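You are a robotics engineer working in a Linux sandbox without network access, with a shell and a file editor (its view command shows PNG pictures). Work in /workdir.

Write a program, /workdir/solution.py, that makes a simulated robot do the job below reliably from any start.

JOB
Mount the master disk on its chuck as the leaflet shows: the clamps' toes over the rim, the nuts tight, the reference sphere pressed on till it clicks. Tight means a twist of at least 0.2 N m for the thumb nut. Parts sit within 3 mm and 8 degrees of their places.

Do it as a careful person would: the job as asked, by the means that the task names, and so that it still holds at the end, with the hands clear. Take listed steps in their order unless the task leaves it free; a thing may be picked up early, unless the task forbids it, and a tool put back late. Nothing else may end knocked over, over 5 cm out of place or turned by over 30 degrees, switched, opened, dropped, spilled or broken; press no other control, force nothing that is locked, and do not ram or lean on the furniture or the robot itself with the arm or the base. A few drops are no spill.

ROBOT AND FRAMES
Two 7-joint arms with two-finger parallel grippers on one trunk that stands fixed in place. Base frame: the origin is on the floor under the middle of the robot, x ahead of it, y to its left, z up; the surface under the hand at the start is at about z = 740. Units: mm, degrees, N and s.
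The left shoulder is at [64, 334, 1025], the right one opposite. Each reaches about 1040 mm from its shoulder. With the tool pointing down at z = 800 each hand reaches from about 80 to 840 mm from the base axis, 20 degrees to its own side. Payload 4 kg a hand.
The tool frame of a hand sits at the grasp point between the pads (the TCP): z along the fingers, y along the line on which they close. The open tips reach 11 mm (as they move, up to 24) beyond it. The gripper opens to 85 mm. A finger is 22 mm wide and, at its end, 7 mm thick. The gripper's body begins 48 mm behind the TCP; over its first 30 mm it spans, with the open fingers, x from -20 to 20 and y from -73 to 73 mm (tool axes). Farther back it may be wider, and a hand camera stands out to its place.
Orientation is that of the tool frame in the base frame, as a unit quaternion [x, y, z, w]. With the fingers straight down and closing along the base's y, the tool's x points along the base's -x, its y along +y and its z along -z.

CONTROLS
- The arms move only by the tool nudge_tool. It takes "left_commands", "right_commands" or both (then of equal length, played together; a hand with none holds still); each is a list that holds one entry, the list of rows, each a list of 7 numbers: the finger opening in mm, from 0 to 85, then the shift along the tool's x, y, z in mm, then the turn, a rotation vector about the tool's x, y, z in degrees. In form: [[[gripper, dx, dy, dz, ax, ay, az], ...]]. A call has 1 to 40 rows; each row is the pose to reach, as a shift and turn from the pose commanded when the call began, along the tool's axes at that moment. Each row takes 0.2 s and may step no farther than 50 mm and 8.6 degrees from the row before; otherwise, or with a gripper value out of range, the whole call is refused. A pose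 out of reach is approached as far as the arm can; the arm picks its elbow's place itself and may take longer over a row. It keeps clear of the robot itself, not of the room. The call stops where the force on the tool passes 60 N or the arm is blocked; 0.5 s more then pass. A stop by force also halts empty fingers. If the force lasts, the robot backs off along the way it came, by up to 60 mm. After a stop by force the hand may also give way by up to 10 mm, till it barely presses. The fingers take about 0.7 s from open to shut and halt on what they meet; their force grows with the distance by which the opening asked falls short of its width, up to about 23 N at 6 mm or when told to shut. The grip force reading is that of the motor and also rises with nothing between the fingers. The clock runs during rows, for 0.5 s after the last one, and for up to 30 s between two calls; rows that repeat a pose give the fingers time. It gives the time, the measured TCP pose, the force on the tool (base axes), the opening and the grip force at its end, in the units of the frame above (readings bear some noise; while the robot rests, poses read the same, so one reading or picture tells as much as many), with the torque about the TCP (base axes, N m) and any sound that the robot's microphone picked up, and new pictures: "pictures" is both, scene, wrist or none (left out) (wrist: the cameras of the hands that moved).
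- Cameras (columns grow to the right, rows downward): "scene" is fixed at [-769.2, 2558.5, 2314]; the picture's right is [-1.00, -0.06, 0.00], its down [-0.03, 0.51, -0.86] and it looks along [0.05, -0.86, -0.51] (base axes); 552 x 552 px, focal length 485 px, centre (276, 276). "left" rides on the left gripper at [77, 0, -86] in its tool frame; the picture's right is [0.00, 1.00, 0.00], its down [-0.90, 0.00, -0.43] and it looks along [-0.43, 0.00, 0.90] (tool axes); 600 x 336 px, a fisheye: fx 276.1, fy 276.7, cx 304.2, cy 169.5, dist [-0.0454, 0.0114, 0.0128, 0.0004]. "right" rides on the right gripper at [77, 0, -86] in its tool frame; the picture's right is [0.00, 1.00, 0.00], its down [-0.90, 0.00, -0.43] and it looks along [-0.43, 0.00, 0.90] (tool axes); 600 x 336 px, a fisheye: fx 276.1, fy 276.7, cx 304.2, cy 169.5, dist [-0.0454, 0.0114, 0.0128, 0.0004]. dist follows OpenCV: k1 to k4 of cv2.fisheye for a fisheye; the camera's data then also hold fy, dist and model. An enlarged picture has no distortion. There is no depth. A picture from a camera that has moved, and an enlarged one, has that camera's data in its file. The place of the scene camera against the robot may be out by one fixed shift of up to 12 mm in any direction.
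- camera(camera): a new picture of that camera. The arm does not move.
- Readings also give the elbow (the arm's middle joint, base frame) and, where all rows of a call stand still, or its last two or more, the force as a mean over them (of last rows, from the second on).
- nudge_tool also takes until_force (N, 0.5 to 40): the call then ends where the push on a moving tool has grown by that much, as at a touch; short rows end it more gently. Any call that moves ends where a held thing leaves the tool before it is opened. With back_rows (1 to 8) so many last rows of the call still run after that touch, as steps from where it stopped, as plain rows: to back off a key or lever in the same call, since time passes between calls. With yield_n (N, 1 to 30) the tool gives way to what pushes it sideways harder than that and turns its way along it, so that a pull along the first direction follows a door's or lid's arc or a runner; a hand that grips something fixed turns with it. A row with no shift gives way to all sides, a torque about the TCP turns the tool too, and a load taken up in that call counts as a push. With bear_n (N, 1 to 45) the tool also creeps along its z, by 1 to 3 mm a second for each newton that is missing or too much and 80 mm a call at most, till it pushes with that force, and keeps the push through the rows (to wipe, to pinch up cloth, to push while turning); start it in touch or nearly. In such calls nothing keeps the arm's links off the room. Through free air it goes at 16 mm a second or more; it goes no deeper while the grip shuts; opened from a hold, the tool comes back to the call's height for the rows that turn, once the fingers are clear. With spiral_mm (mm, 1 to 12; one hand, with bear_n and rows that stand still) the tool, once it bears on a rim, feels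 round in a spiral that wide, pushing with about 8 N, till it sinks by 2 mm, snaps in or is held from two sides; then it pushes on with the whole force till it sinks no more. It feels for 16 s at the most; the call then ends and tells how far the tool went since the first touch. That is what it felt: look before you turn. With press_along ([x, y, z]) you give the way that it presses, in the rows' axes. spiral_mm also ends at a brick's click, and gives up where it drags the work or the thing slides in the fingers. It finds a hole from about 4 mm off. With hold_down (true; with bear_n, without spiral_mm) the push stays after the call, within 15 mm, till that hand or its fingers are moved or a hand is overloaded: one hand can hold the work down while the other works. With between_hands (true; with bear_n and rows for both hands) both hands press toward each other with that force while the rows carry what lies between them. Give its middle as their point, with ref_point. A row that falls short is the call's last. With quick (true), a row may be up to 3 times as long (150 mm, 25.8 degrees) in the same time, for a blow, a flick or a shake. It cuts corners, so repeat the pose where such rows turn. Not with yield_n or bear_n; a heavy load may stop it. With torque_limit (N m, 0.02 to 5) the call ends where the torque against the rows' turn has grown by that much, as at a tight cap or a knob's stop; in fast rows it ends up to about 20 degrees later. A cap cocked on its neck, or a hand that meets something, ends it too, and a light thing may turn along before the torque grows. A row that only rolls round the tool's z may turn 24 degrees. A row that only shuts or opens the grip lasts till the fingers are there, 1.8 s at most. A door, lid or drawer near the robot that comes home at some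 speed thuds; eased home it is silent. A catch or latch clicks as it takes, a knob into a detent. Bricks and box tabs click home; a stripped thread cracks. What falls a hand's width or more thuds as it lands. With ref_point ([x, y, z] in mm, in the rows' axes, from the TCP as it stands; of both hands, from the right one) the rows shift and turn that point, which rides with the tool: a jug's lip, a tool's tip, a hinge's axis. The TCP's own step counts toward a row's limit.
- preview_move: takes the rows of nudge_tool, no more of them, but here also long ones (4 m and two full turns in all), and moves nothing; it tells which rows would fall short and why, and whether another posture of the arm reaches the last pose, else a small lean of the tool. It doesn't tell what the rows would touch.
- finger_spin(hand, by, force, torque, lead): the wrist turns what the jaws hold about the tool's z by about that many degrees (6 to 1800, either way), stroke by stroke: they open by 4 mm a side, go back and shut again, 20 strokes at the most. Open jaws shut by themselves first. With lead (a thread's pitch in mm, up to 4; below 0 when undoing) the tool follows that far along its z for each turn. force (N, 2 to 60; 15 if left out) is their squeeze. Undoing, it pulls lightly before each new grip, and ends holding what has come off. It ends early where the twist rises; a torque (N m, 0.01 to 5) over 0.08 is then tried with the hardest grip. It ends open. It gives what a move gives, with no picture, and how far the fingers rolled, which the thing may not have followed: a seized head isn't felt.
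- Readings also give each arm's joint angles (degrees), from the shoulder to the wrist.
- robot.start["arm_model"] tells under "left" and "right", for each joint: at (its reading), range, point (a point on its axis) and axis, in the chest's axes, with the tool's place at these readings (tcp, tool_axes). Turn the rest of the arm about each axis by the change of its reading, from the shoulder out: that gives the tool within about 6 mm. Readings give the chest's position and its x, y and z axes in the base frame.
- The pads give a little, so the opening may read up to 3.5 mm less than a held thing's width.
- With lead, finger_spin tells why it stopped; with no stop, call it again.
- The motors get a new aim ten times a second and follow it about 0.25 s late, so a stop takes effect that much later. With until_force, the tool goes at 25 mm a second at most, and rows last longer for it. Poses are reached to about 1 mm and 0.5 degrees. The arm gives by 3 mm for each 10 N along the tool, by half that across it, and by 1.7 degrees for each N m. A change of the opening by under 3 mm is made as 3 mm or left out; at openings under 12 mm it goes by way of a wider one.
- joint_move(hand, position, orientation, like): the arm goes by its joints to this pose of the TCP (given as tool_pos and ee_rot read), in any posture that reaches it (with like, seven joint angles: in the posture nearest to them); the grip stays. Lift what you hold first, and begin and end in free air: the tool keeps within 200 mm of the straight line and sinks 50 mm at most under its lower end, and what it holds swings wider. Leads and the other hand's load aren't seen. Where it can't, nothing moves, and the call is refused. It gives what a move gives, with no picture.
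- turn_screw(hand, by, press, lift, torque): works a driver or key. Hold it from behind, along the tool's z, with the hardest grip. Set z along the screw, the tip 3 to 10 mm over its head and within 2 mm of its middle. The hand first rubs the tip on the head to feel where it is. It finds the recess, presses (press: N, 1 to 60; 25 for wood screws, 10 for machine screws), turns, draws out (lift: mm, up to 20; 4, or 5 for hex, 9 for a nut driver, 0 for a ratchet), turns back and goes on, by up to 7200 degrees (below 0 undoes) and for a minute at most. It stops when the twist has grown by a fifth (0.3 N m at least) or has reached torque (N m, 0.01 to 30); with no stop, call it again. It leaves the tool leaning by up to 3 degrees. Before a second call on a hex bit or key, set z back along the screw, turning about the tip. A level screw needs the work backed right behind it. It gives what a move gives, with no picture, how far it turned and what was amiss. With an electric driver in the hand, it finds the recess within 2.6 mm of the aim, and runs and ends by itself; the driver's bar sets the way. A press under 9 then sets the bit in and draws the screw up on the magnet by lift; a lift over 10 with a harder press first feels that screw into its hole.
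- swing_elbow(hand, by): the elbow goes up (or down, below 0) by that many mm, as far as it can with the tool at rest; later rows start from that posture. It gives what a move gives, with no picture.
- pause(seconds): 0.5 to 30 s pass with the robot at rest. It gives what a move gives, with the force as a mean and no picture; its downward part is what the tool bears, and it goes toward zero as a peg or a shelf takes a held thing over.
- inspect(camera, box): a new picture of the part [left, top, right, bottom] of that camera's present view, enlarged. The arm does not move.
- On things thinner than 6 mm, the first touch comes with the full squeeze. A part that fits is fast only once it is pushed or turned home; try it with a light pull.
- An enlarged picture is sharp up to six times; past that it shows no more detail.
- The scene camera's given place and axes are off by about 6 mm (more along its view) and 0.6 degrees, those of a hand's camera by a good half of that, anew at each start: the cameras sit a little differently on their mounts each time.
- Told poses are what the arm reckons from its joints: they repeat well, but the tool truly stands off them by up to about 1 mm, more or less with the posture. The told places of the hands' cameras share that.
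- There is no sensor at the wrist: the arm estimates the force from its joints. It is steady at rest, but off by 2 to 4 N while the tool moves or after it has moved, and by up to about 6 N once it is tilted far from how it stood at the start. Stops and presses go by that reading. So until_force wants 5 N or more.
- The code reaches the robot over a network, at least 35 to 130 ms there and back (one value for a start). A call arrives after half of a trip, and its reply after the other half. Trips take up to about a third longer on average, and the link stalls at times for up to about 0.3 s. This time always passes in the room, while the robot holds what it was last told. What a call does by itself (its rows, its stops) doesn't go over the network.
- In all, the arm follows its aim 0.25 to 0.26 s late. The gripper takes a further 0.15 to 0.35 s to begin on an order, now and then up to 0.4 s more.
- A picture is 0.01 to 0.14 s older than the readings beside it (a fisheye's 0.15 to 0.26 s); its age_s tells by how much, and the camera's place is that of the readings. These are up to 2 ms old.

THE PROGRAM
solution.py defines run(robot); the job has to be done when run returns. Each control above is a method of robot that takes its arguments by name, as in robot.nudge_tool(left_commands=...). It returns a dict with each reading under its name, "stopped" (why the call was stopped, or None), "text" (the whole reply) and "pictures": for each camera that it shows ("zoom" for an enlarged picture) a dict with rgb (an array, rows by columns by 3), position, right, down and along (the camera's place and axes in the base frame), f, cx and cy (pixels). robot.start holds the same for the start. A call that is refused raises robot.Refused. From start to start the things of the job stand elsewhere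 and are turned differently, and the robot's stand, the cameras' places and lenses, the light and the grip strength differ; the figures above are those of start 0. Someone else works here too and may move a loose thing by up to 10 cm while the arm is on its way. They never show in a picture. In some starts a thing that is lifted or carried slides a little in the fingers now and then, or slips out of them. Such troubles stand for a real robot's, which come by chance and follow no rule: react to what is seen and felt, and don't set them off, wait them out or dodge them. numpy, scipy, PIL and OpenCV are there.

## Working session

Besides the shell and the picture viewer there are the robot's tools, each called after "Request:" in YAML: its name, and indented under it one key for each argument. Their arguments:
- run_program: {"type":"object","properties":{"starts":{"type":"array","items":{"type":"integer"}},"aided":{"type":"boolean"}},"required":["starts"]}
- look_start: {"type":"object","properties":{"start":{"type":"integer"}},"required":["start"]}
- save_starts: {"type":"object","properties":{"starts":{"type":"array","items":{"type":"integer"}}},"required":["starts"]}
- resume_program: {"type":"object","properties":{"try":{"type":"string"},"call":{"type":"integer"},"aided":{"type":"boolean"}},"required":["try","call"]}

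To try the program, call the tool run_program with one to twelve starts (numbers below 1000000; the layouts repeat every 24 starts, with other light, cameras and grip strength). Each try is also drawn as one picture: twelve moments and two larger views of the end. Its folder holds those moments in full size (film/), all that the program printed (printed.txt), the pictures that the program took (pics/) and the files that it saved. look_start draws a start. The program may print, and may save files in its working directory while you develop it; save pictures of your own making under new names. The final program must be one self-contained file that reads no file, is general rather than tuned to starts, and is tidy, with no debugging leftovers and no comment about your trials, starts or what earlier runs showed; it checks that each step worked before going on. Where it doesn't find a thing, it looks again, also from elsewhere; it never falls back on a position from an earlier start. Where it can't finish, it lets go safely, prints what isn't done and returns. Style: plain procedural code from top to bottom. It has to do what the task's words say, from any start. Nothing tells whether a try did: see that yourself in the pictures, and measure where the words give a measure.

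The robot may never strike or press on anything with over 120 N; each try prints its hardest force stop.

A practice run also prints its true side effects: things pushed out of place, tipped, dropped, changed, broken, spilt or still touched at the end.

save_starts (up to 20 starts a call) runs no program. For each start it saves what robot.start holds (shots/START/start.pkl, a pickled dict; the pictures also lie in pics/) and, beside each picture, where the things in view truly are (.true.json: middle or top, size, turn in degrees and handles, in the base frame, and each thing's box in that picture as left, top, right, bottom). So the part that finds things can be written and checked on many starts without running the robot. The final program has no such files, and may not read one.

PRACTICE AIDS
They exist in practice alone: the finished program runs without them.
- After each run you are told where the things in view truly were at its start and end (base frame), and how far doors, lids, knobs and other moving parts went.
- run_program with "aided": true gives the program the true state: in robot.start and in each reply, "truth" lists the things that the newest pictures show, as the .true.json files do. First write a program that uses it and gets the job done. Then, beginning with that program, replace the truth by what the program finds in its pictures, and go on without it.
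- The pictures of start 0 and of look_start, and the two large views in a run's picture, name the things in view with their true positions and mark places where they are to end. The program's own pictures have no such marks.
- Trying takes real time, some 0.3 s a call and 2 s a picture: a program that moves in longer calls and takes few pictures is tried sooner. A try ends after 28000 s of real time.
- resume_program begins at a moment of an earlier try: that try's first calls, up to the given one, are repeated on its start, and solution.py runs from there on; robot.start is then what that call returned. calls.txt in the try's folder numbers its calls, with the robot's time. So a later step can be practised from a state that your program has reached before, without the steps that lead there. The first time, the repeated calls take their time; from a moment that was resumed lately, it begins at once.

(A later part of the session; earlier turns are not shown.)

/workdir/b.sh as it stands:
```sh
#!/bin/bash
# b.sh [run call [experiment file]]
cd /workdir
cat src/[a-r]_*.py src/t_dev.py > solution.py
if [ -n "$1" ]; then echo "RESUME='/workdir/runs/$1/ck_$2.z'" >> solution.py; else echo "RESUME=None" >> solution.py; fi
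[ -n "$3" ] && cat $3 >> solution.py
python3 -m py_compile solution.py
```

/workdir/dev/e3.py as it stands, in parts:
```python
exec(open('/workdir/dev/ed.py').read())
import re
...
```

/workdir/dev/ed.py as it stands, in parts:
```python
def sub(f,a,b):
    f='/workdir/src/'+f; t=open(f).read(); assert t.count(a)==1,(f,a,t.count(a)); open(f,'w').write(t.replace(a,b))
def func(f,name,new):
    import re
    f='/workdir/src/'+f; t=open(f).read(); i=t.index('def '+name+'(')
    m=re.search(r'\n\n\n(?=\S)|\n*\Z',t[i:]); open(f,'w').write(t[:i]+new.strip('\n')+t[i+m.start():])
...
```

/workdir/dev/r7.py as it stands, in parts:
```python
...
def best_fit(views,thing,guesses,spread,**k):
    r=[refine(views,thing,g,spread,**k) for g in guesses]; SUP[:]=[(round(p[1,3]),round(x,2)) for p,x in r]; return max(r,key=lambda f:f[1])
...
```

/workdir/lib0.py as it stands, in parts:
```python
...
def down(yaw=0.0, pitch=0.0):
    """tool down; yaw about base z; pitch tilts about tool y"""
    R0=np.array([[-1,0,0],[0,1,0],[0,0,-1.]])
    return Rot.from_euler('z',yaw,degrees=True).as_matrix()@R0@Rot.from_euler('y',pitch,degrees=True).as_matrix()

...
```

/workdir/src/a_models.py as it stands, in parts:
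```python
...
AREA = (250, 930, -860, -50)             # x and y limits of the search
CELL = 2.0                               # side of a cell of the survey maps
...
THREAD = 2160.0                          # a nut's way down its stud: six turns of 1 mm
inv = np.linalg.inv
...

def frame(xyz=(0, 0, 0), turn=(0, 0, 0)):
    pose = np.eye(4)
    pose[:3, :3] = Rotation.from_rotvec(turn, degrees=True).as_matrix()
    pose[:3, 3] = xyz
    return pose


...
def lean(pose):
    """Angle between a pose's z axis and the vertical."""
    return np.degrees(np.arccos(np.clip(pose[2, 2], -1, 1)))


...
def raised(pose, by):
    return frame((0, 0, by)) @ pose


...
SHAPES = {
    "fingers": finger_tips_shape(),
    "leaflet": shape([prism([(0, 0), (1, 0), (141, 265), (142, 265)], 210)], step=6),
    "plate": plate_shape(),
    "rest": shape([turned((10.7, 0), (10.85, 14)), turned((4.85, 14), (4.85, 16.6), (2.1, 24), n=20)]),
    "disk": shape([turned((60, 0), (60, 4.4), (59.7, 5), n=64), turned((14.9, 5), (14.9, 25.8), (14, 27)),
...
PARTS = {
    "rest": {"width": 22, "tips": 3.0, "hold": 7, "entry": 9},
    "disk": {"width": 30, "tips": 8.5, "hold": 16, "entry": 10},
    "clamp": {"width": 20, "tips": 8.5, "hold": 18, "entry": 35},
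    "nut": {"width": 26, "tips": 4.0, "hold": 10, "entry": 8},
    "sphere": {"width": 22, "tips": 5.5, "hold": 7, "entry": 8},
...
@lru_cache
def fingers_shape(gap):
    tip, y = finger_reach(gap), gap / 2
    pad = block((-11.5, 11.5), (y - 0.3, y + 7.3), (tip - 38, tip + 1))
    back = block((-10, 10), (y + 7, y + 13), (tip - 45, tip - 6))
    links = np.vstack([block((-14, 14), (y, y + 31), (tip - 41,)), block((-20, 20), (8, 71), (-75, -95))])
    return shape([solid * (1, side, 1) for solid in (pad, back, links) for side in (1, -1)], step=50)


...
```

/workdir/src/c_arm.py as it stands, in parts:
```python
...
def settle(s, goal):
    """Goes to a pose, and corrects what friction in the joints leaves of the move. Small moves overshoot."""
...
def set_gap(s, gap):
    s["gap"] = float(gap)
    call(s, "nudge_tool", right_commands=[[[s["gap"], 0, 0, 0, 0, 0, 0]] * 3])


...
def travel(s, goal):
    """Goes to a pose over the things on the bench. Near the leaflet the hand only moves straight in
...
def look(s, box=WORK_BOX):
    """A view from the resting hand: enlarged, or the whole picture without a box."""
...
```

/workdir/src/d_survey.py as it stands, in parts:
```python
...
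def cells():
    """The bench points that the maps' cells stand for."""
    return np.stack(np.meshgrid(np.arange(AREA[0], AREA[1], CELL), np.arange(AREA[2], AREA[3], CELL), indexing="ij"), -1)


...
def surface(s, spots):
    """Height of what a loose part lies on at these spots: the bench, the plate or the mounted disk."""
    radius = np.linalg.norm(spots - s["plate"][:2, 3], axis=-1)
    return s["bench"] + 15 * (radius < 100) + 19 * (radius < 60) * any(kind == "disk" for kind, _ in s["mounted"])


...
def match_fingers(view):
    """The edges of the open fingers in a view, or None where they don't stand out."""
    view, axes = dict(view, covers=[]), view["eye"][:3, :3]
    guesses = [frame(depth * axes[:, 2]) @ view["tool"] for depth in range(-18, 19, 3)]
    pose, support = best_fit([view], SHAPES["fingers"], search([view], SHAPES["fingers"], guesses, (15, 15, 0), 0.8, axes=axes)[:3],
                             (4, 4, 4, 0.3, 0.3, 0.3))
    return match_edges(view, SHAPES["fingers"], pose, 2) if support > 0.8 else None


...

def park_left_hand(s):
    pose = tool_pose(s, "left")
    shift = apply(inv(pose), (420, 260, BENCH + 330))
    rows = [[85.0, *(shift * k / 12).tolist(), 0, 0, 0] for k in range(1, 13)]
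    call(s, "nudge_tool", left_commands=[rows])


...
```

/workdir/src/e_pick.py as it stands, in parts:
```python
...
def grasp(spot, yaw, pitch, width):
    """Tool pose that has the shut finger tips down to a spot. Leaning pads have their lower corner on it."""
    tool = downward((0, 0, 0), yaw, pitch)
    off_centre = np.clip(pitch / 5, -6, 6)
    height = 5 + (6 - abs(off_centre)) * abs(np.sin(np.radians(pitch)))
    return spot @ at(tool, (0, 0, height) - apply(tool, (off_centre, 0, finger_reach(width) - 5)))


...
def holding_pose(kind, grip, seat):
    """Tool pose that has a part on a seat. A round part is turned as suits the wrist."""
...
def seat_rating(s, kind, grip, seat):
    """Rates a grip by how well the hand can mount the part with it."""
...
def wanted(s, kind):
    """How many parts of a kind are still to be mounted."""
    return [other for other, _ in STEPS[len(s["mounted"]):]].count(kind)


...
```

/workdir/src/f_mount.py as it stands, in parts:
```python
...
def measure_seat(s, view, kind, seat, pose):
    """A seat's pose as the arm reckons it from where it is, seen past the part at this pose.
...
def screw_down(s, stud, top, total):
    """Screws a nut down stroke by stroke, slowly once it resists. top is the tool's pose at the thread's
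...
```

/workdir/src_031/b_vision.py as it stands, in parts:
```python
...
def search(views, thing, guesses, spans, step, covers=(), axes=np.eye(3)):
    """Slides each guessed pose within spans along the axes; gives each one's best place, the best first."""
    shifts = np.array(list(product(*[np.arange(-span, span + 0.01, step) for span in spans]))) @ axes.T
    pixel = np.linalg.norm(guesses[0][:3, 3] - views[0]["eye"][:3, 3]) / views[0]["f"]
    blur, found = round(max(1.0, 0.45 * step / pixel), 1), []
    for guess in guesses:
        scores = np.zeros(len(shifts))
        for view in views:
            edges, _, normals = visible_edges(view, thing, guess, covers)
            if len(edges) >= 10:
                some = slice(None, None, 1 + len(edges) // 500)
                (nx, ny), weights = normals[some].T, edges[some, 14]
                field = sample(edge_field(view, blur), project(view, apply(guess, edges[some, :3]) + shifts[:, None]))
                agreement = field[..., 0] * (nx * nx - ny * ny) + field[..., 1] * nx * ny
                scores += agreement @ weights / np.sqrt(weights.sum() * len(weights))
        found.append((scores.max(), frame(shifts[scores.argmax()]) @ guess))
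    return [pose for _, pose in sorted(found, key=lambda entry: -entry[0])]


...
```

```bash
cd /workdir && cat src/e_*.py
```

```text
# ---------------------------------------------------------------- picking up
# A loose part's pose is its place, a frame on the surface under its hold, times its lie in that.

def mounted_shapes(s):
    return [(SHAPES[kind], s["plate"] @ seat) for kind, seat in s["mounted"]]


def chuck_shapes(s):
    return [(SHAPES["plate"], s["plate"]), *mounted_shapes(s)]


def leaflet_points(s):
    if s["leaflet"] is None:
        return np.zeros((0, 3))
    return apply(s["leaflet"], [(0.53 * z, y, z) for z in range(0, 266, 5) for y in range(-210, 211, 6)])


def obstacles(s, kind=None, pose=None):
    """Points on everything that the hand must not touch, but for the part that it is to take."""
    spots = cells()[s["maps"]["clutter"] > 0.5]
    if kind:
        spots = spots[~near_outline(kind, pose, spots, 7)]
    points = [np.c_[spots, np.full(len(spots), s["bench"] + height)] for height in (8, 27)]
    points += [apply(place, thing["edges"][::3, :3]) for thing, place in chuck_shapes(s)]
    return np.vstack([*points, leaflet_points(s), *s["bumps"]])


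def clearance(tool, gap, points):
    """How far the hand at this pose stays from the points."""
    near = points[np.linalg.norm(apply(inv(tool), points)[:, :2], axis=1) < 125]
    return min(distance_to(thing, tool, near).min(initial=50) for thing in (fingers_shape(round(gap)), HAND))


def rating(tool, gap, points):
    """Rates a tool pose by its clearance, and by how well the arm and the wrist reach it. 0 is the best."""
    turn, room = yaw_of(tool) - bearing(tool[:3, 3]), clearance(tool, gap, points)
    return min(room - 8, 0) + 4 * min(room - 1, 0) - 1.5 * max(overreach(tool), overreach(raised(tool, 65))) - \
        3 * (not 15 < turn < 335) - 0.004 * abs(turn - 50)


def place_and_lie(kind, pose):
    """Splits a loose part's pose. A part that isn't upright has its top toward the place's x."""
    if lean(pose) < (35 if kind == "disk" else 4):
        return pose, np.eye(4)
    if lean(pose) < 170:
        turn = heading(pose[:3, 2])
    else:
        turn = heading(-pose[:3, 0]) if kind == "clamp" else bearing(pose[:3, 3]) - 90
    lie = resting(kind, spin(-turn) @ pose)
    return pose @ inv(lie), lie


def span(kind, lie, yaw):
    """Where the fingers meet a part with the tool at this yaw: the middle, the width, and a penalty
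    unless they meet it at its sides."""
    axis = spin(yaw)[:3, 1] @ lie[:3, :3]
    if abs(axis[1]) > 0.99 if kind == "clamp" else abs(axis[2]) < 0.1:
        return np.zeros(3), PARTS[kind]["width"], 0
    along = apply(lie, SHAPES[kind]["corners"]) @ spin(yaw)[:3, 1]
    return spin(yaw)[:3, 1] * (along.min() + along.max()) / 2, np.ptp(along), 4 if abs(axis).max() > 0.98 else 14


def grasp(spot, yaw, pitch, width):
    """Tool pose that has the shut finger tips down to a spot. Leaning pads have their lower corner on it."""
    tool = downward((0, 0, 0), yaw, pitch)
    off_centre = np.clip(pitch / 5, -6, 6)
    height = 5 + (6 - abs(off_centre)) * abs(np.sin(np.radians(pitch)))
    return spot @ at(tool, (0, 0, height) - apply(tool, (off_centre, 0, finger_reach(width) - 5)))


def righting_grasp(kind, place, lie):
    """Tool pose that takes a lying part so that a swing of the wrist stands it up, or lays it down if it
    is upside down. Gives the part's lie after that swing, too."""
    swing = lean(lie) if lean(lie) < 105 else lean(lie) - 90
    pitch, after = min(45, swing / 2), resting(kind, frame(turn=(0, -swing, 0)) @ lie)
    pinch = hold_point(kind, np.eye(4))
    for pose, angle in ((lie, pitch), (after, swing - pitch)):
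        pinch += pose[2, :3] * max(0, 7.7 + 6 * np.sin(np.radians(angle)) - apply(pose, pinch)[2])
    middle, width, _ = span(kind, lie, 180)
    tool = downward(apply(lie, pinch) + middle, 180, pitch)
    return place @ tool @ frame((0, 0, 5 - finger_reach(width))), after


def holding_pose(kind, grip, seat):
    """Tool pose that has a part on a seat. A round part is turned as suits the wrist."""
    tool = seat @ inv(grip)
    if kind == "clamp":
        return tool
    turn = 180 + STROKE / 2 if kind == "nut" else 50
    return seat @ spin(bearing(seat[:3, 3]) + turn - yaw_of(tool)) @ inv(grip)


def seat_rating(s, kind, grip, seat):
    """Rates a grip by how well the hand can mount the part with it."""
    seat = s["plate"] @ seat
    tools = [holding_pose(kind, grip, seat)]
    if kind == "nut":
        tools.append(seat @ spin(-STROKE) @ inv(seat) @ tools[0])
    return min(rating(tool, 40, leaflet_points(s)) for tool in tools)


def plan_grasp(s, kind, pose, seat):
    """The best way to take a part. Its "lie" tells how the part has to be set down next, or is None if
    it can be mounted in this grip."""
    (place, lie), points, plans = place_and_lie(kind, pose), obstacles(s, kind, pose), []
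    upright = lean(lie) < 1
    for yaw in range(0, 360, 15):
        middle, width, penalty = span(kind, lie, yaw)
        for pitch in (0, 10, -10, 18, -18, 28, -28, 40, -40, -50):
            for lift in (0, 6) if kind == "clamp" else (0,):
                tips = lift + (PARTS[kind]["tips"] if upright else 3)
                tool = grasp(place @ frame(middle + (0, 0, tips)), yaw, pitch, width)
                if overreach(tool) > 25:
                    continue
                score = rating(tool, width + 10, points) - abs(pitch) / 6 - lift / 2 - penalty
                plans.append((score - 7, tool, width, lie))
                if upright and penalty == 0 and abs(pitch) < 20:
                    plans.append((score + seat_rating(s, kind, inv(tool) @ pose, seat), tool, width, None))
    (tool, after), (_, width, penalty) = righting_grasp(kind, place, lie), span(kind, lie, 180)
    if not upright and penalty < 10 and abs(yaw_of(tool) - bearing(place[:3, 3]) - 90) < 30 and place[0, 3] > 400:
        plans.append((rating(tool, width + 10, points), tool, width, after))
    if not plans:
        raise Setback(f"the {kind} is out of reach")
    return dict(zip(("score", "tool", "width", "lie"), max(plans, key=lambda plan: plan[0])), pose=pose)


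def is_loose_part(s, view, kind, pose):
    """Whether a fitted shape has the part's colour and lies free, neither in the bench nor in the chuck."""
    body, corners = SHAPES[kind]["solids"][0], apply(pose, SHAPES[kind]["corners"])
    core = apply(pose, 0.6 * body + 0.4 * body.mean(0))
    buried = np.any([distance_to(thing, place, core) < 0 for thing, place in chuck_shapes(s)], 0)
    return sample(colours(view)[kind], project(view, core)[None]).mean() > 0.3 and buried.mean() < 0.1 and \
        corners[:, 2].min() > surface(s, corners[:, :2]).min() - 2.5


def fit_nearby(s, view, kind, guesses):
    """Fits a loose part at the height and tilt of the guessed poses. The disk may also lean on its pad."""
    thing, covers = SHAPES[kind], chuck_shapes(s)
    spread, reaches = ((4, 4, 4, 6, 6, 0.01), (20, 14, 8, 5, 3, 2, 2)) if kind == "disk" else \
        ((4, 4, 0.4, 0.3, 0.3, 8), (6, 4, 3, 2, 2))
    guesses = search([view], thing, guesses, (15, 15, 0), 1.25, covers)
    pose, support = best_fit([view], thing, guesses[:3], spread, covers=covers, reaches=reaches)
    return pose, support if is_loose_part(s, view, kind, pose) else 0.0


def fit_any_way(s, views, kind, spot):
    """Fits a loose part near a spot in two views, however it lies."""
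    thing, covers, fits = SHAPES[kind], chuck_shapes(s), []
    base = frame((*spot, surface(s, spot + ring(12, 0, 8)[:, :2]).max() + 5))
    sight = base[:3, 3] - views[0]["eye"][:3, 3]
    axes = np.c_[np.eye(3)[:, :2], sight / np.linalg.norm(sight)]
    for tilt in {"disk": np.arange(0, 36, 7), "clamp": np.arange(0, 181, 22.5)}.get(kind, np.arange(0, 181, 15)):
        yaws = range(0, 360, 15 if kind == "clamp" or tilt % 180 else 360)
        rolls = range(0, 360, 45 if kind == "clamp" and tilt % 180 else 360)
        guesses = [base @ resting(kind, spin(yaw) @ frame(turn=(0, tilt, 0)) @ spin(roll))
                   for yaw, roll in product(yaws, rolls)]
        guesses = search(views[:1], thing, guesses, (20, 20, 0), 2.5, covers)[:len(guesses) // 12 + 3]
        for guess in search(views, thing, guesses, (2, 2, 30), 2, covers, axes)[:3]:
            fits.append(refine(views, thing, guess, (4, 4, 4, 9, 9, 9), covers, reaches=(12, 8, 5, 3, 2, 2)))
    fits.sort(key=lambda fit: -fit[1])
    return next((fit for fit in fits[:6] if is_loose_part(s, views[0], kind, fit[0])), (None, 0.0))


def hover(s, point, pitches=(0, 12, 24, 36, 45), turns=(50, 20, 90, 310)):
    """Points the hand at a point from above, leaning no more than it has to."""
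    points, poses = leaflet_points(s), []
    for pitch, turn in product(pitches, turns):
        pose = downward(point, bearing(point) + turn, pitch)
        poses.append(pose @ frame((0, 0, (above(s, pose) - pose)[2, 3] / pose[2, 2])))
    travel(s, max(poses, key=lambda pose: min(clearance(pose, 50, points), 15) - overreach(pose)))


def see_part(s, kind, spot):
    """The pose of a loose part near a spot, or None. One view will do for a part that plainly stands as
    usual. A thing that has been there from the first must be a very good likeness."""
    point = np.r_[spot, surface(s, spot)]
    hover(s, point + (0, 0, 10))
    view = look(s)
    for tilt in (0, 100) if kind == "sphere" else (0,):
        lie = raised(resting(kind, frame(turn=(0, tilt, 0))), 5 * (kind == "disk"))
        yaws = range(0, 360, 10 if tilt or kind == "clamp" else 360)
        pose, support = fit_nearby(s, view, kind, [frame(point, (0, 0, yaw)) @ lie for yaw in yaws])
        if support > 0.8:
            return pose
    nearby = point + np.array(list(product(range(-15, 16, 3), range(-15, 16, 3), [10])))
    if sample(colours(view)[kind], project(view, nearby)[None]).mean() < 0.12:
        return None
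    hover(s, point + (0, 0, 10), (0, -12, -24, -36, -48), (180, 140, 220))
    pose, support = fit_any_way(s, [view, look(s)], kind, spot)
    if pose is None:
        return None
    old = s["there at first"][np.linalg.norm(cells() - hold_point(kind, pose)[:2], axis=2) < 12]
    return pose if support > (0.68 if old.size == 0 or old.mean() > 0.5 else 0.55) else None


def wanted(s, kind):
    """How many parts of a kind are still to be mounted."""
    return [other for other, _ in STEPS[len(s["mounted"]):]].count(kind)


def likely_spots(s, kind):
    """Where to look for a part. One that has fallen on the plate comes first. A nut doesn't stand out
    on the disk, so all of that is searched when a nut is missing."""
    spots = candidates(s, kind)
    if kind == "nut" and s["fresh"] and len(spots) < wanted(s, kind):
        spots += list(apply(s["plate"], ring(38, 0, 8))[:, :2])
    return sorted(spots, key=lambda spot: surface(s, spot) == s["bench"])


def find_part(s, kind, seat, known):
    """Finds a loose part and plans its grasp, looking afresh where it isn't at the expected place.
    Gives None if it isn't to be seen from anywhere."""
    for shift in (None, 40, -40):
        if shift is not None:
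            look_again(s, kind, shift)
        plans = []
        for spot in known or likely_spots(s, kind):
            pose = see_part(s, kind, spot)
            if pose is not None:
                plans.append(plan_grasp(s, kind, pose, seat))
                if plans[-1]["score"] > (-22 if surface(s, spot) == s["bench"] else -40) or len(plans) == wanted(s, kind):
                    break
            elif not s["fresh"]:
                break
        if plans:
            return max(plans, key=lambda plan: plan["score"])
        known = []
    return None


def pick(s, kind, plan):
    """Takes a part as planned, after a last look from close by, and lifts it."""
    travel(s, above(s, plan["tool"]))
    pose, support = fit_nearby(s, look(s), kind, [plan["pose"]])
    if support < 0.5 or np.linalg.norm((inv(plan["pose"]) @ pose - np.eye(4))[:3] * (20, 20, 20, 1)) > 9:
        raise Setback(f"the {kind} isn't where it was")
    tool, (place, lie) = pose @ inv(plan["pose"]) @ plan["tool"], place_and_lie(kind, pose)
    set_gap(s, plan["width"] + 10)
    go(s, frame(place[:3, 2] * max(30, apply(lie, SHAPES[kind]["corners"])[:, 2].max())) @ tool, step=15)
    if lower(s, raised(tool, 3), 10) > 0:
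        s["bumps"].append(apply(tool, block((-5, 5), np.array([-1, 1]) * (plan["width"] / 2 + 8), (15,))))
        raise Setback(f"the fingers met something above the {kind}")
    set_gap(s, 0)
    if opening(s) < 10 or (plan["lie"] is None and not -4.5 < opening(s) - plan["width"] < 2):
        set_gap(s, plan["width"] + 10)
        raise Setback(f"the fingers didn't close on the {kind}")
    s["held"], s["grip"], s["lie"] = kind, inv(tool_pose(s)) @ pose, lie if plan["lie"] is None else plan["lie"]
    s["grip"][1, 3] = (inv(tool) @ pose)[1, 3]
    wipe(s, near_outline(kind, pose, cells(), 8))
    s["there at first"][near_outline(kind, pose, cells(), 8)] = False
    s["fresh"], s["bumps"] = False, []
    rise(s)


def free_place(s):
    """The place on the bench that leaves most room to set the held part down and to take it again."""
    kind, lie, points = s["held"], s["lie"], obstacles(s)
    spots = np.array([(x, y) for x in range(420, 641, 20) for y in range(-700, -199, 20)])
    spots = spots[surface(s, spots) == s["bench"]]
    room = KDTree(points[:, :2]).query(spots)[0] - (45 if kind == "disk" else 0)
    merits = np.minimum(room, 100) - np.linalg.norm(spots - (500, -560), axis=1) / 10
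    any_turn = kind != "clamp" and lean(lie) < 1 and lean(s["grip"]) > 135
    options = []
    for i in np.argsort(-merits)[:30:3]:
        for turn in range(0, 360, 45) if any_turn else (-90, -75, -105):
            place = frame((*spots[i], s["bench"]), (0, 0, bearing(spots[i]) + turn))
            tools = [place @ lie @ inv(s["grip"])] + ([righting_grasp(kind, place, lie)[0]] if lean(lie) > 1 else [])
            options.append((min(rating(tool, 60, points) for tool in tools) + merits[i] / 10, place))
    return max(options, key=lambda option: option[0])[1]


def let_go(s):
    s["held"] = None
    set_gap(s, opening(s) + 12)
    rise(s)


def set_down(s):
    """Sets the held part down at a free place, and gives that."""
    place = free_place(s)
    goal = place @ s["lie"] @ inv(s["grip"])
    travel(s, above(s, goal))
    if lower(s, raised(goal, 10), 12) > 5:
        s["bumps"].append(place[None, :3, 3])
        raise Setback(f"the place for the {s['held']} isn't free")
    lower(s, goal, 6)
    let_go(s)
    return place


def fetch(s, kind, seat):
    """Ends with a part in a grip that can mount it, or gives False if there is none. A part that isn't
    upright, or that the hand reaches badly, is first moved to a free place and stood up there."""
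    known = []
    for _ in range(8):
        set_gap(s, 50)
        plan = find_part(s, kind, seat, known)
        if plan is None:
            return False
        pick(s, kind, plan)
        if plan["lie"] is None:
            return True
        known = [set_down(s)[:2, 3]]
    raise Setback(f"the {kind} can't be taken upright")
```

```bash
cd /workdir && cat src/f_*.py src/g_*.py src/t_dev.py; cat dev/ed.py; cat lg.sh
```

```text
# ---------------------------------------------------------------- mounting

def measure_grip(s, view):
    """Measures how the part sits in the fingers, also where it has slid in them."""
    kind, tool = s["held"], view["tool"]
    axes = tool[:3, [0, 2, 1]] * (1, 1, -1)
    twist = 1.5 if kind == "clamp" else 0.01
    pose, support = refine([view], SHAPES[kind], tool @ s["grip"], (1.5, 0.15, 0.4, 0.7, twist, 1.0), axes=axes)
    if support < 0.7:
        middle = frame((0, 0, 15))
        guesses = [tool @ middle @ frame(turn=(0, tilt, 0)) @ inv(middle) @ s["grip"] for tilt in range(-24, 25, 6)]
        slid, slid_support = best_fit([view], SHAPES[kind], search([view], SHAPES[kind], guesses, (12, 12, 0), 0.8, axes=axes)[:3],
                                      (3, 3, 0.4, 0.7, twist, 5), axes=axes)
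        if slid_support > support + 0.08:
            pose, support = slid, slid_support
    if support < 0.45:
        raise Setback(f"the {kind} isn't to be seen in the fingers")
    s["grip"] = inv(tool) @ pose


def measure_seat(s, view, kind, seat, pose):
    """A seat's pose as the arm reckons it from where it is, seen past the part at this pose.
    It is measured on the plate; the sphere's seat on the disk, which has some play."""
    name, offset = ("disk", DISK_SEAT) if kind == "sphere" else ("plate", np.eye(4))
    covers = [(SHAPES[kind], pose), *(cover for cover in chuck_shapes(s) if cover[0] is not SHAPES[name])]
    found, support = refine([view], SHAPES[name], s["plate"] @ offset, (1.5, 1.5, 0.4, 0.15, 0.15, 0.2), covers,
                            reaches=(12, 8, 5, 3, 2, 2))
    if support < 0.45:
        raise Setback(f"the {name} isn't where it was")
    return found @ inv(offset) @ seat


def bring_over(s, seat):
    """Brings the held part just over its pin. Gives the tool's pose for the part fully home."""
    kind, entry = s["held"], PARTS[s["held"]]["entry"]
    travel(s, raised(holding_pose(kind, s["grip"], s["plate"] @ seat), entry + 22))
    view = look(s)
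    measure_grip(s, view)
    goal = holding_pose(kind, s["grip"], measure_seat(s, view, kind, seat, view["tool"] @ s["grip"]))
    settle(s, raised(goal, entry + 3))
    return goal


def stands_pull(s):
    """Pulls lightly at the held part. Gives whether it stays where it is."""
    start = tool_pose(s)
    move(s, raised(start, 12), step=1, until_force=7)
    return (tool_pose(s) - start)[2, 3] < 4


def lower_on(s, seat):
    """Lowers the held part on to its seat and lets go of it."""
    for attempt in range(4):
        goal = bring_over(s, seat)
        left = lower(s, goal, 10)
        if attempt and left > 2:
            call(s, "nudge_tool", right_commands=[[[s["gap"], 0, 0, 0, 0, 0, 0]] * 2], bear_n=10, spiral_mm=3)
            left = lower(s, at(tool_pose(s), (*tool_pose(s)[:2, 3], goal[2, 3])), 10)
        if left < 2 or stands_pull(s):
            return let_go(s)
    raise Setback(f"the {s['held']} doesn't go home")


def helix(stud, tool, start, end, step):
    """Tool poses that turn clockwise about a stud, from one angle to another, following the thread."""
    angles = np.linspace(start, end, 2 + int(abs(end - start) / step))[1:]
    return [stud @ frame((0, 0, -angle / 360), (0, 0, -angle)) @ inv(stud) @ tool for angle in angles]


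def stroke(s, stud, tool, angle, step, limit):
    """Grips the nut afresh with the tool at this pose, and turns it by up to an angle in rows of step degrees.
    Gives the angle turned, and whether the nut resisted with the limit's twist."""
    def turned():
        return yaw_of(tool) - yaw_of(tool_pose(s), yaw_of(tool))

    set_gap(s, PARTS["nut"]["width"] + 9)
    follow(s, helix(stud, tool, turned(), 0, 7.5))
    set_gap(s, 0)
    if opening(s) < PARTS["nut"]["width"] - 4:
        raise Setback("the nut has left its stud")
    stopped = follow(s, helix(stud, tool, 0, angle, step), torque_limit=limit)
    return turned(), "torque grew" in (stopped or "")


def screw_down(s, stud, top, total):
    """Screws a nut down stroke by stroke, slowly once it resists. top is the tool's pose at the thread's
    start, total the angle turned since. At the thread's end the nut has to stand the twist three times;
    two firmer strokes then add a margin."""
    s["held"], resisted, proofs = None, False, 0
    for _ in range(45):
        tool, limit = raised(top, -min(total / 360, 6.5)), TIGHT if total < THREAD + 150 else LEAST
        angle, resisted = stroke(s, stud, tool, *((19, 1) if resisted else (STROKE, 6)), limit)
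        total += angle
        proofs += resisted and total > THREAD - 40
        if proofs == 3:
            for _ in range(2):
                stroke(s, stud, tool, 19, 1, FIRM)
            s["fast"] = True
            break
    let_go(s)


def screw_on(s, seat):
    """Sets the held nut on its stud and gives it a first stroke, till it stands a light pull; then screws it down."""
    for _ in range(4):
        goal = bring_over(s, seat)
        stud, height = goal @ s["grip"], lower(s, raised(goal, 6), 6) + 6
        if 4 < height < 9.5:
            follow(s, helix(stud, raised(goal, height - 1.2), 0, STROKE, 6))
            if stands_pull(s):
                return screw_down(s, stud, raised(goal, height - 0.2), STROKE)
    raise Setback("the nut doesn't take the thread")


def screw_further(s, seat, stud, height):
    """Takes hold of a nut that is this high on its stud, and screws it down."""
    pinch = frame((0, 0, PARTS["nut"]["tips"]))
    grips = [inv(grasp(pinch, 0, pitch, PARTS["nut"]["width"])) for pitch in (0, 10, -10, 18, -18)]
    grip = max(grips, key=lambda grip: seat_rating(s, "nut", grip, seat) + lean(grip) / 6)
    home = holding_pose("nut", grip, stud)
    set_gap(s, PARTS["nut"]["width"] + 9)
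    travel(s, raised(home, height + 0.8))
    screw_down(s, stud, raised(home, 6.8), max(0, THREAD + 100 - 360 * height))


def press(s, forces):
    """Presses down with one force after the other, till it clicks."""
    for force in forces:
        move(s, raised(tool_pose(s), -30), step=1.5, until_force=force)
        if "snap" in s["heard"] or "click" in s["heard"]:
            s["fast"] = True
            return


def push_home(s, hub):
    """Pushes on the top of the sphere with shut fingers."""
    top = apply(hub, (0, 0, 38 + finger_reach(0)))
    set_gap(s, 0)
    travel(s, raised(downward(top, bearing(top) + 50), 12))
    press(s, (28, 40))
    rise(s)


def press_on(s, seat):
    """Presses the held sphere on to the hub till it clicks; from above if it slides in the fingers."""
    for _ in range(4):
        goal = bring_over(s, seat)
        if lower(s, raised(goal, 3), 10) < 2:
            break
    else:
        raise Setback("the sphere doesn't go on the hub")
    press(s, (24, 32))
    let_go(s)
    if not s["fast"]:
        push_home(s, goal @ s["grip"])


def see_seat(s, kind, seat):
    """Looks at a seat from a slant. Gives its pose and how far over it the part sits:
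    infinitely far if none is on the pin or stud."""
    set_gap(s, 50)
    hover(s, apply(s["plate"] @ seat, (0, 0, 15)), (15, 25))
    view = look(s)
    target = measure_seat(s, view, kind, seat, s["plate"] @ seat)
    play = 1.5 if kind == "disk" else 0.4
    pose, support = best_fit([view], SHAPES[kind], [raised(target, dz) for dz in (0, 3, 6)],
                             (play, play, 4, 1, 1, 3 if kind == "clamp" else 0.01), covers=chuck_shapes(s))
    off = inv(target) @ pose
    there = support > 0.5 and np.linalg.norm(off[:2, 3]) < 2.2 and np.linalg.norm(turn_of(off)) < 5
    return target, abs(off[2, 3]) if there else np.inf


# ---------------------------------------------------------------- the job

def free_hand(s):
    """Sets down what the hand still holds, unless that is stuck, and lifts the hand."""
    if s["held"] and opening(s) > 10 and not stands_pull(s):
        set_down(s)
    s["held"] = None
    set_gap(s, 50)
    rise(s)


def mount_part(s, kind, seat):
    """Mounts one part and checks it. After a setback it looks afresh, and goes on from what it sees."""
    s["fast"], s["heard"] = kind not in ("nut", "sphere"), ""
    s["clear"] = 108.0 if kind == "sphere" else 74.0
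    for attempt in range(10):
        try:
            target, height = None, np.inf
            if attempt:
                free_hand(s)
                look_again(s, kind)
                target, height = see_seat(s, kind, seat)
            if height < 9 and not s["fast"] and kind == "nut":
                screw_further(s, seat, target, height)
            elif height < 9 and not s["fast"]:
                push_home(s, target)
            elif height > 2:
                if not fetch(s, kind, seat):
                    trouble = f"no {kind} is to be seen"
                    break
                {"nut": screw_on, "sphere": press_on}.get(kind, lower_on)(s, seat)
            if see_seat(s, kind, seat)[1] < 2:
                return
            trouble = f"the {kind} doesn't sit on its seat"
        except Setback as setback:
            trouble = str(setback)
    raise Setback(trouble)


def run(robot):
    s = begin(robot)
    try:
        park_left_hand(s)
        find_plate(s)
        for kind, seat in STEPS:
            mount_part(s, kind, seat)
            s["mounted"].append((kind, seat))
            if not s["fast"]:
                print(f"Not confirmed: a {kind} sits on its seat, but wasn't felt or heard to be fast.")
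        print("All parts are mounted.")
    except Setback as setback:
        print(f"Stopped, as {setback}. Not done:", ", ".join(kind for kind, _ in STEPS[len(s["mounted"]):]))
    try:
        free_hand(s)
        travel(s, HOME)
    except Setback as setback:
        print(f"The hand isn't back, as {setback}.")


import pickle,time,sys,zlib
class Cap(BaseException): pass
CAP=2500
LOG=[]; CK={}; OUT=open('log.txt','w')
def fmt(a): return ' '.join(str(np.round(x,2).tolist() if isinstance(x,(np.ndarray,np.floating,float)) else x) for x in a)
def P(*a): OUT.write(fmt(a)+'\n'); OUT.flush()
def Q(*a): P(*a); print(fmt(a)[:170])
def dev(robot):
    class R:
        start=robot.start; Refused=robot.Refused
        def __getattr__(self,n):
            def f(**k):
                o=getattr(robot,n)(**k); CK['n']=CK.get('n',0)+1
                if o.get('clock',0)>CAP: raise Cap()
                if o.get('truth'): CK['truth']=o['truth']
                extra={a:b for a,b in o.items() if not a.startswith(('left','right','chest','stopped')) and a not in('clock','text','pictures','truth','head pan, tilt') and b}
                if n=='nudge_tool':
                    j=np.array(o['right_joint angles']); CK['lo']=np.minimum(CK.get('lo',j),j); CK['hi']=np.maximum(CK.get('hi',j),j)
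                if n=='nudge_tool' and o.get('right_grip_force',0)>CK.get('gf',0): CK['gf']=o['right_grip_force']
                if (o.get('stopped') and 'torque grew' not in o['stopped']) or extra or n=='joint_move' or 'spiral_mm' in k or CK.get('all'):
                    P('  #',CK['n'],n,(o.get('stopped') or '').split(';')[0].replace('stopped in ','').replace('(right hand)','')[:150],extra or '','pos',o.get('right_tool_pos'),'F',o.get('right_force'),'gap',o.get('right_finger_gap'),*([o.get('right_joint angles')] if CK.get('all') else []))
                return o
            return f
    G=globals()
    def wrap(name,after=None,before=None):
        f0=G[name]
        def f(*a,**k):
            if before: before(*a,**k)
            try: r=f0(*a,**k)
            except Setback as e:
                if not getattr(e,'seen',0): Q('  !',CK['n'],name,e); e.seen=1
                raise
            if after: after(r,*a,**k)
            return r
        G[name]=f
    def lk(v,s,box=WORK_BOX):
        v['id']=len(LOG); v['fits']=[]
        LOG.append({k:v[k] for k in v if k!='covers'}|dict(gap=opening(s),call=CK['n'],truth=CK.get('truth'),held=s['held'],grip=s['grip'],mounted=list(s['mounted']),plate=s['plate']))
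    wrap('look',lk)
    def rf(r,views,thing,guess,*a,**k):
        view=views[0]
        kind=next((k for k,v in SHAPES.items() if v is thing),'plate')
        if 'fits' in view: view['fits'].append((kind,r[0],r[1],guess))
    wrap('refine',rf)
    def sup(v,kind): return max([f[2] for f in v['fits'] if f[0]==kind],default=0.)
    def ds(p): return None if p is None else (p[:3,3].round(1).tolist(),round(lean(p)))
    wrap('fit_nearby',lambda r,s,v,kind,g: P(' v',v['id'],'near',kind,ds(r[0]),r[1]))
    wrap('fit_any_way',lambda r,s,v,kind,spot: P(' v',v[0]['id'],'ANY',kind,ds(r[0]),float(r[1]),'spot',spot))
    wrap('measure_grip',lambda r,s,v: P(' v',v['id'],'grip',s['grip'][:3,3],'was',LOG[v['id']]['grip'][:3,3],'tilt',s['grip'][:2,2]*57.3,sup(v,s['held']),'gap',opening(s)))
    wrap('measure_seat',lambda r,s,v,kind,seat,pose: P(' v',v['id'],'seat',(r-s['plate']@seat)[:3,3],sup(v,'disk' if kind=='sphere' else 'plate')))
    wrap('see_plate',lambda r,s,centre,*a: None if s['plate'] is None else P(' v',r[0]['id'],'plate again',centre-s['plate'][:2,3],None if r[1] is None else ((r[1]-s['plate'])[:3,3].round(1).tolist(),round(heading((inv(s['plate'])@r[1])[:3,0]),1)),r[2]))
    wrap('bring_over',lambda r,s,seat: P(' goal',r[:3,3],'off',(tool_pose(s)-r)[:3,3],'call',CK['n']))
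    def st(r,s,kind,seat):
        v=LOG[-1]; f=max(v['fits'][-3:],key=lambda f:f[2]); o=inv(v['fits'][-3][3])@f[1]; (P if r[1]<2 or CK.get('retry') else Q)(' v',v['id'],'seated',kind,float(r[1]),o[:3,3],turn_of(o),f[2],'call',CK['n'],'t',s['reply']['clock'])
    wrap('see_seat',st)
    wrap('survey',lambda r,s,shift=0: P(' survey',shift,'call',CK['n']))
    wrap('set_down',lambda r,s,*a: P(' set down',r[:3,3],'call',CK['n']))
    wrap('pick',lambda r,s,kind,plan: P(' took',kind,'gap',opening(s),'call',CK['n']))
    wrap('plan_grasp',lambda r,s,kind,pose,seat: P(' plan','pitch',round(np.degrees(np.arcsin(-r['tool'][2,0]))),'turn',round(yaw_of(r['tool'])-bearing(r['tool'][:3,3])),'w',r['width'],'then',None if r['lie'] is None else round(lean(r['lie'])),'score',float(r['score'])))
    def sk(r,s,stud,tool,angle,step,limit):
        CK['tot']=CK.get('tot',112)+r[0]; CK.setdefault('sk',[]).append(f"{CK['tot']:.0f}{'s' if step<2 else ''}{'!' if r[1] else ''}") if r[1] or step<2 else 0
    wrap('stroke',sk)
    wrap('screw_down',lambda r,s,*a: P(' strokes',*CK.pop('sk'),CK.pop('tot'),s['fast'],s['reply']['right_joint angles']),before=lambda s,stud,top,total: (CK.update(tot=total,sk=[]),P(' joints',s['reply']['right_joint angles'])))
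    wrap('stands_pull',lambda r,s: P('  pull',r,tool_pose(s)[2,3]-CK['z']),before=lambda s: CK.update(z=tool_pose(s)[2,3]))
    wrap('screw_further',before=lambda s,seat,stud,h: P(' further',h)); wrap('push_home',before=lambda s,hub: P(' push home'))
    wrap('lower',lambda r,s,goal,f: P('  lower left',r,(tool_pose(s)-goal)[:2,3]))
    g0=G['go']
    def go_(s,goal,**k):
        a=tool_pose(s); j=s['reply']['right_joint angles']
        try: g0(s,goal,**k)
        except Setback as e:
            P('  go from',a[:3,3],j,'to',goal[:3,3],'yaw',yaw_of(goal),k,'lean',lean(goal),'got',tool_pose(s)[:3,3],present_yaw(s),s['reply']['right_joint angles']); raise
    G['go']=go_
    def ck(s,kind,seat):
        CK['s']=s; P(kind.upper(),len(s['mounted']),'call',CK.get('n',0))
        d={k:v for k,v in s.items() if k not in('robot','survey','reply')}
        d['maps']={k:(v*255).astype(np.uint8) for k,v in s['maps'].items()}
        open(f"ck_{CK.get('n',0)}.z",'wb').write(zlib.compress(pickle.dumps(d),1))
    wrap('mount_part',before=ck)
    wrap('look_again',lambda r,*a,**k: CK.update(retry=1)); wrap('fetch',lambda r,*a,**k: CK.update(retry=0))
    wrap('begin',lambda r,robot: CK.update(s=r))
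    for n in('lower_on','press_on','find_plate','free_hand','screw_on','find_part'): wrap(n)
    return R()
def dump():
    s=CK['s']; P('grip force',CK.get('gf'),'joints',CK.get('lo'),CK.get('hi'))
    for v in LOG:
        for k in [k for k in v if isinstance(k,tuple)]: del v[k]
        v['rgb']=cv2.imencode('.jpg',v['rgb'],[cv2.IMWRITE_JPEG_QUALITY,97,cv2.IMWRITE_JPEG_SAMPLING_FACTOR,cv2.IMWRITE_JPEG_SAMPLING_FACTOR_444])[1]
    pickle.dump(dict(log=LOG,**{k:s.get(k) for k in('mount','plate','leaflet','bench')}),open('log.pkl','wb'))
def restore(robot,path):
    s=pickle.loads(zlib.decompress(open(path,'rb').read())); s['maps']={k:(v/255.).astype(np.float32) for k,v in s['maps'].items()}
    s.setdefault('clear',74.); s.setdefault('posture',[-7.7,16.4,30.1,80.5,-8.2,85.3,-142.6]); s.setdefault('heard',''); s.setdefault('bumps',[]); s.setdefault('there at first',s['maps']['clutter']>.5); s.setdefault('fresh',False); s.setdefault('bare',np.array([125.,128,115])); s['robot']=robot; s['reply']=robot.start; CK['n']=int(path.split('_')[-1][:-2]); CK['s']=s
    return s
real_run=run
def run(robot):
    try:
        if RESUME:
            s=restore(dev(robot),RESUME)
            if 'experiment' in globals(): return experiment(s)
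            for kind,seat in STEPS[len(s['mounted']):]: mount_part(s,kind,seat); s['mounted'].append((kind,seat))
        else: real_run(dev(robot))
    except Cap: Q('CAP reached')
    finally: dump()
def sub(f,a,b):
    f='/workdir/src/'+f; t=open(f).read(); assert t.count(a)==1,(f,a,t.count(a)); open(f,'w').write(t.replace(a,b))
def func(f,name,new):
    import re
    f='/workdir/src/'+f; t=open(f).read(); i=t.index('def '+name+'(')
    m=re.search(r'\n\n\n(?=\S)|\n*\Z',t[i:]); open(f,'w').write(t[:i]+new.strip('\n')+t[i+m.start():])
A,B,C,D,P,F,G,T='a_models.py b_vision.py c_arm.py d_survey.py e_pick.py f_mount.py g_run.py t_dev.py'.split()
#!/bin/bash
sed 's/the force on the tool changed by as much as was asked/FORCE/; s/the torque grew by the amount asked/TORQUE/; s/nudge_tool //' /workdir/runs/$1/log.txt | cut -c1-${W:-190}
```

```bash
cd /workdir && cp -r src src_033 && cat > /tmp/e1.py <<'EOF'
exec(open('/workdir/dev/ed.py').read())
func(F,'screw_further','''
def screw_further(s, seat, height):
    """Takes hold of a nut that is this high on its stud, and screws it down."""
    pinch, stud = frame((0, 0, PARTS["nut"]["tips"])), s["plate"] @ seat
    grips = [inv(grasp(pinch, 0, pitch, PARTS["nut"]["width"])) for pitch in (0, 10, -10, 18, -18)]
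    grip = max(grips, key=lambda grip: seat_rating(s, "nut", grip, seat) + lean(grip) / 6)
    set_gap(s, PARTS["nut"]["width"] + 9)
    travel(s, raised(holding_pose("nut", grip, stud), 30))
    stud = measure_seat(s, look(s), "nut", seat, raised(stud, height))
    home = holding_pose("nut", grip, stud)
    settle(s, raised(home, height + 0.8))
    screw_down(s, stud, raised(home, 6.8), max(0, THREAD + 100 - 360 * height))
''')
sub(G,'screw_further(s, seat, target, height)','screw_further(s, seat, height)')
sub(T,"before=lambda s,seat,stud,h:","before=lambda s,seat,h:")
sub(F,'(1.5, 1.5, 0.4, 0.15, 0.15, 0.2), covers,','(1.5, 1.5, 0.4, 0.15, 0.15, 0.3), covers,')
sub(F,'''        slid, slid_support = best_fit([view], SHAPES[kind], search([view], SHAPES[kind], guesses, (12, 12, 0), 0.8, axes=axes)[:3],
                                      (3, 3, 0.4, 0.7, twist, 5), axes=axes)
''','''        guesses = search([view], SHAPES[kind], guesses, (12, 12, 0), 0.8, axes=axes)
        slid, slid_support = best_fit([view], SHAPES[kind], guesses[:3], (3, 3, 0.4, 0.7, twist, 5), axes=axes)
''')
sub(D,'''    pose, support = best_fit([view], SHAPES["fingers"], search([view], SHAPES["fingers"], guesses, (15, 15, 0), 0.8, axes=axes)[:3],
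                             (4, 4, 4, 0.3, 0.3, 0.3))
''','''    guesses = search([view], SHAPES["fingers"], guesses, (15, 15, 0), 0.8, axes=axes)
    pose, support = best_fit([view], SHAPES["fingers"], guesses[:3], (4, 4, 4, 0.3, 0.3, 0.3))
''')
sub(D,'''    return np.stack(np.meshgrid(np.arange(AREA[0], AREA[1], CELL), np.arange(AREA[2], AREA[3], CELL), indexing="ij"), -1)''',
'''    return np.dstack(np.mgrid[AREA[0]:AREA[1]:CELL, AREA[2]:AREA[3]:CELL])''')
sub(P,'''                if plans[-1]["score"] > (-22 if surface(s, spot) == s["bench"] else -40) or len(plans) == wanted(s, kind):
''','''                good_enough = -22 if surface(s, spot) == s["bench"] else -40
                if plans[-1]["score"] > good_enough or len(plans) == wanted(s, kind):
''')
sub(F,'''"""Sets the held nut on its stud and gives it a first stroke, till it stands a light pull; then screws it down."""''',
'''"""Sets the held nut on its stud and turns it till it stands a light pull; then screws it down."""''')
EOF
python3 /tmp/e1.py && cat src/[a-r]_*.py > /tmp/fin.py && awk 'length>120{print FILENAME": "FNR": "length}' /tmp/fin.py; python3 - <<'EOF'
import ast,re
t=open('/tmp/fin.py').read(); m=ast.parse(t)
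top=[n.name for n in m.body if isinstance(n,(ast.FunctionDef,ast.ClassDef))]+[x.id for n in m.body if isinstance(n,ast.Assign) for tg in n.targets for x in ast.walk(tg) if isinstance(x,ast.Name)]
loads=[n.id for n in ast.walk(m) if isinstance(n,ast.Name) and isinstance(n.ctx,ast.Load)]
print('unused top',[n for n in top if n not in loads])
for f in m.body:
    if isinstance(f,ast.FunctionDef):
        st={n.id for n in ast.walk(f) if isinstance(n,ast.Name) and isinstance(n.ctx,ast.Store)}|{a.arg for a in f.args.args}
        ld={n.id for n in ast.walk(f) if isinstance(n,ast.Name) and isinstance(n.ctx,ast.Load)}
        if st-ld-{'_'}: print(f.name,'unused',st-ld)
        sh=st&set(top)
        if sh: print(f.name,'shadows',sh)
        if not ast.get_docstring(f) and len(f.body)>3: print('nodoc',f.name)
import numpy as np
a=np.stack(np.meshgrid(np.arange(250,930,2.),np.arange(-860,-50,2.),indexing='ij'),-1); b=np.dstack(np.mgrid[250:930:2.,-860:-50:2.]); print(a.shape,b.shape,abs(a-b).max())
EOF
cat dev/x5.py
```

```text
unused top ['run']
nodoc frame
nodoc fingers_shape
search shadows {'span'}
nodoc park_left_hand
(340, 405, 2) (340, 405, 2) 0.0
_dev=dev
def dev(robot):
    r=_dev(robot); G=globals(); rng=np.random.default_rng(int(robot.start['right_tool_pos'][0]*10)); done=set()
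    at_total=rng.choice([0,0,900,2000]); sph=rng.random()<0.5
    s0=G['stroke']
    def sk(s,*a):
        if len(s['mounted'])==8 and 8 not in done and CK['tot']>at_total:
            done.add(8); P(' INJECT at',CK['tot']); raise Setback('test')
        return s0(s,*a)
    G['stroke']=sk
    p0=G['press']
    def pr(s,f):
        if sph and 10 not in done:
            done.add(10); P(' INJECT sphere'); let_go(s); raise Setback('test')
        return p0(s,f)
    G['press']=pr
    return r
```

```bash
cd /workdir && cat > /tmp/e1.py <<'EOF'
exec(open('/workdir/dev/ed.py').read())
sub(B,'[np.arange(-span, span + 0.01, step) for span in spans]','[np.arange(-limit, limit + 0.01, step) for limit in spans]')
sub(D,'def park_left_hand(s):\n','def park_left_hand(s):\n    """Moves the left hand to its own side, out of the way."""\n')
sub(A,'def fingers_shape(gap):\n','def fingers_shape(gap):\n    """The fingers and their links at this opening, in the tool frame."""\n')
sub(A,'def frame(xyz=(0, 0, 0), turn=(0, 0, 0)):\n','def frame(xyz=(0, 0, 0), turn=(0, 0, 0)):\n    """A pose from a position and a rotation vector."""\n')
EOF
python3 /tmp/e1.py && ./b.sh "" "" dev/x5.py
```

```text
(no output)
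```

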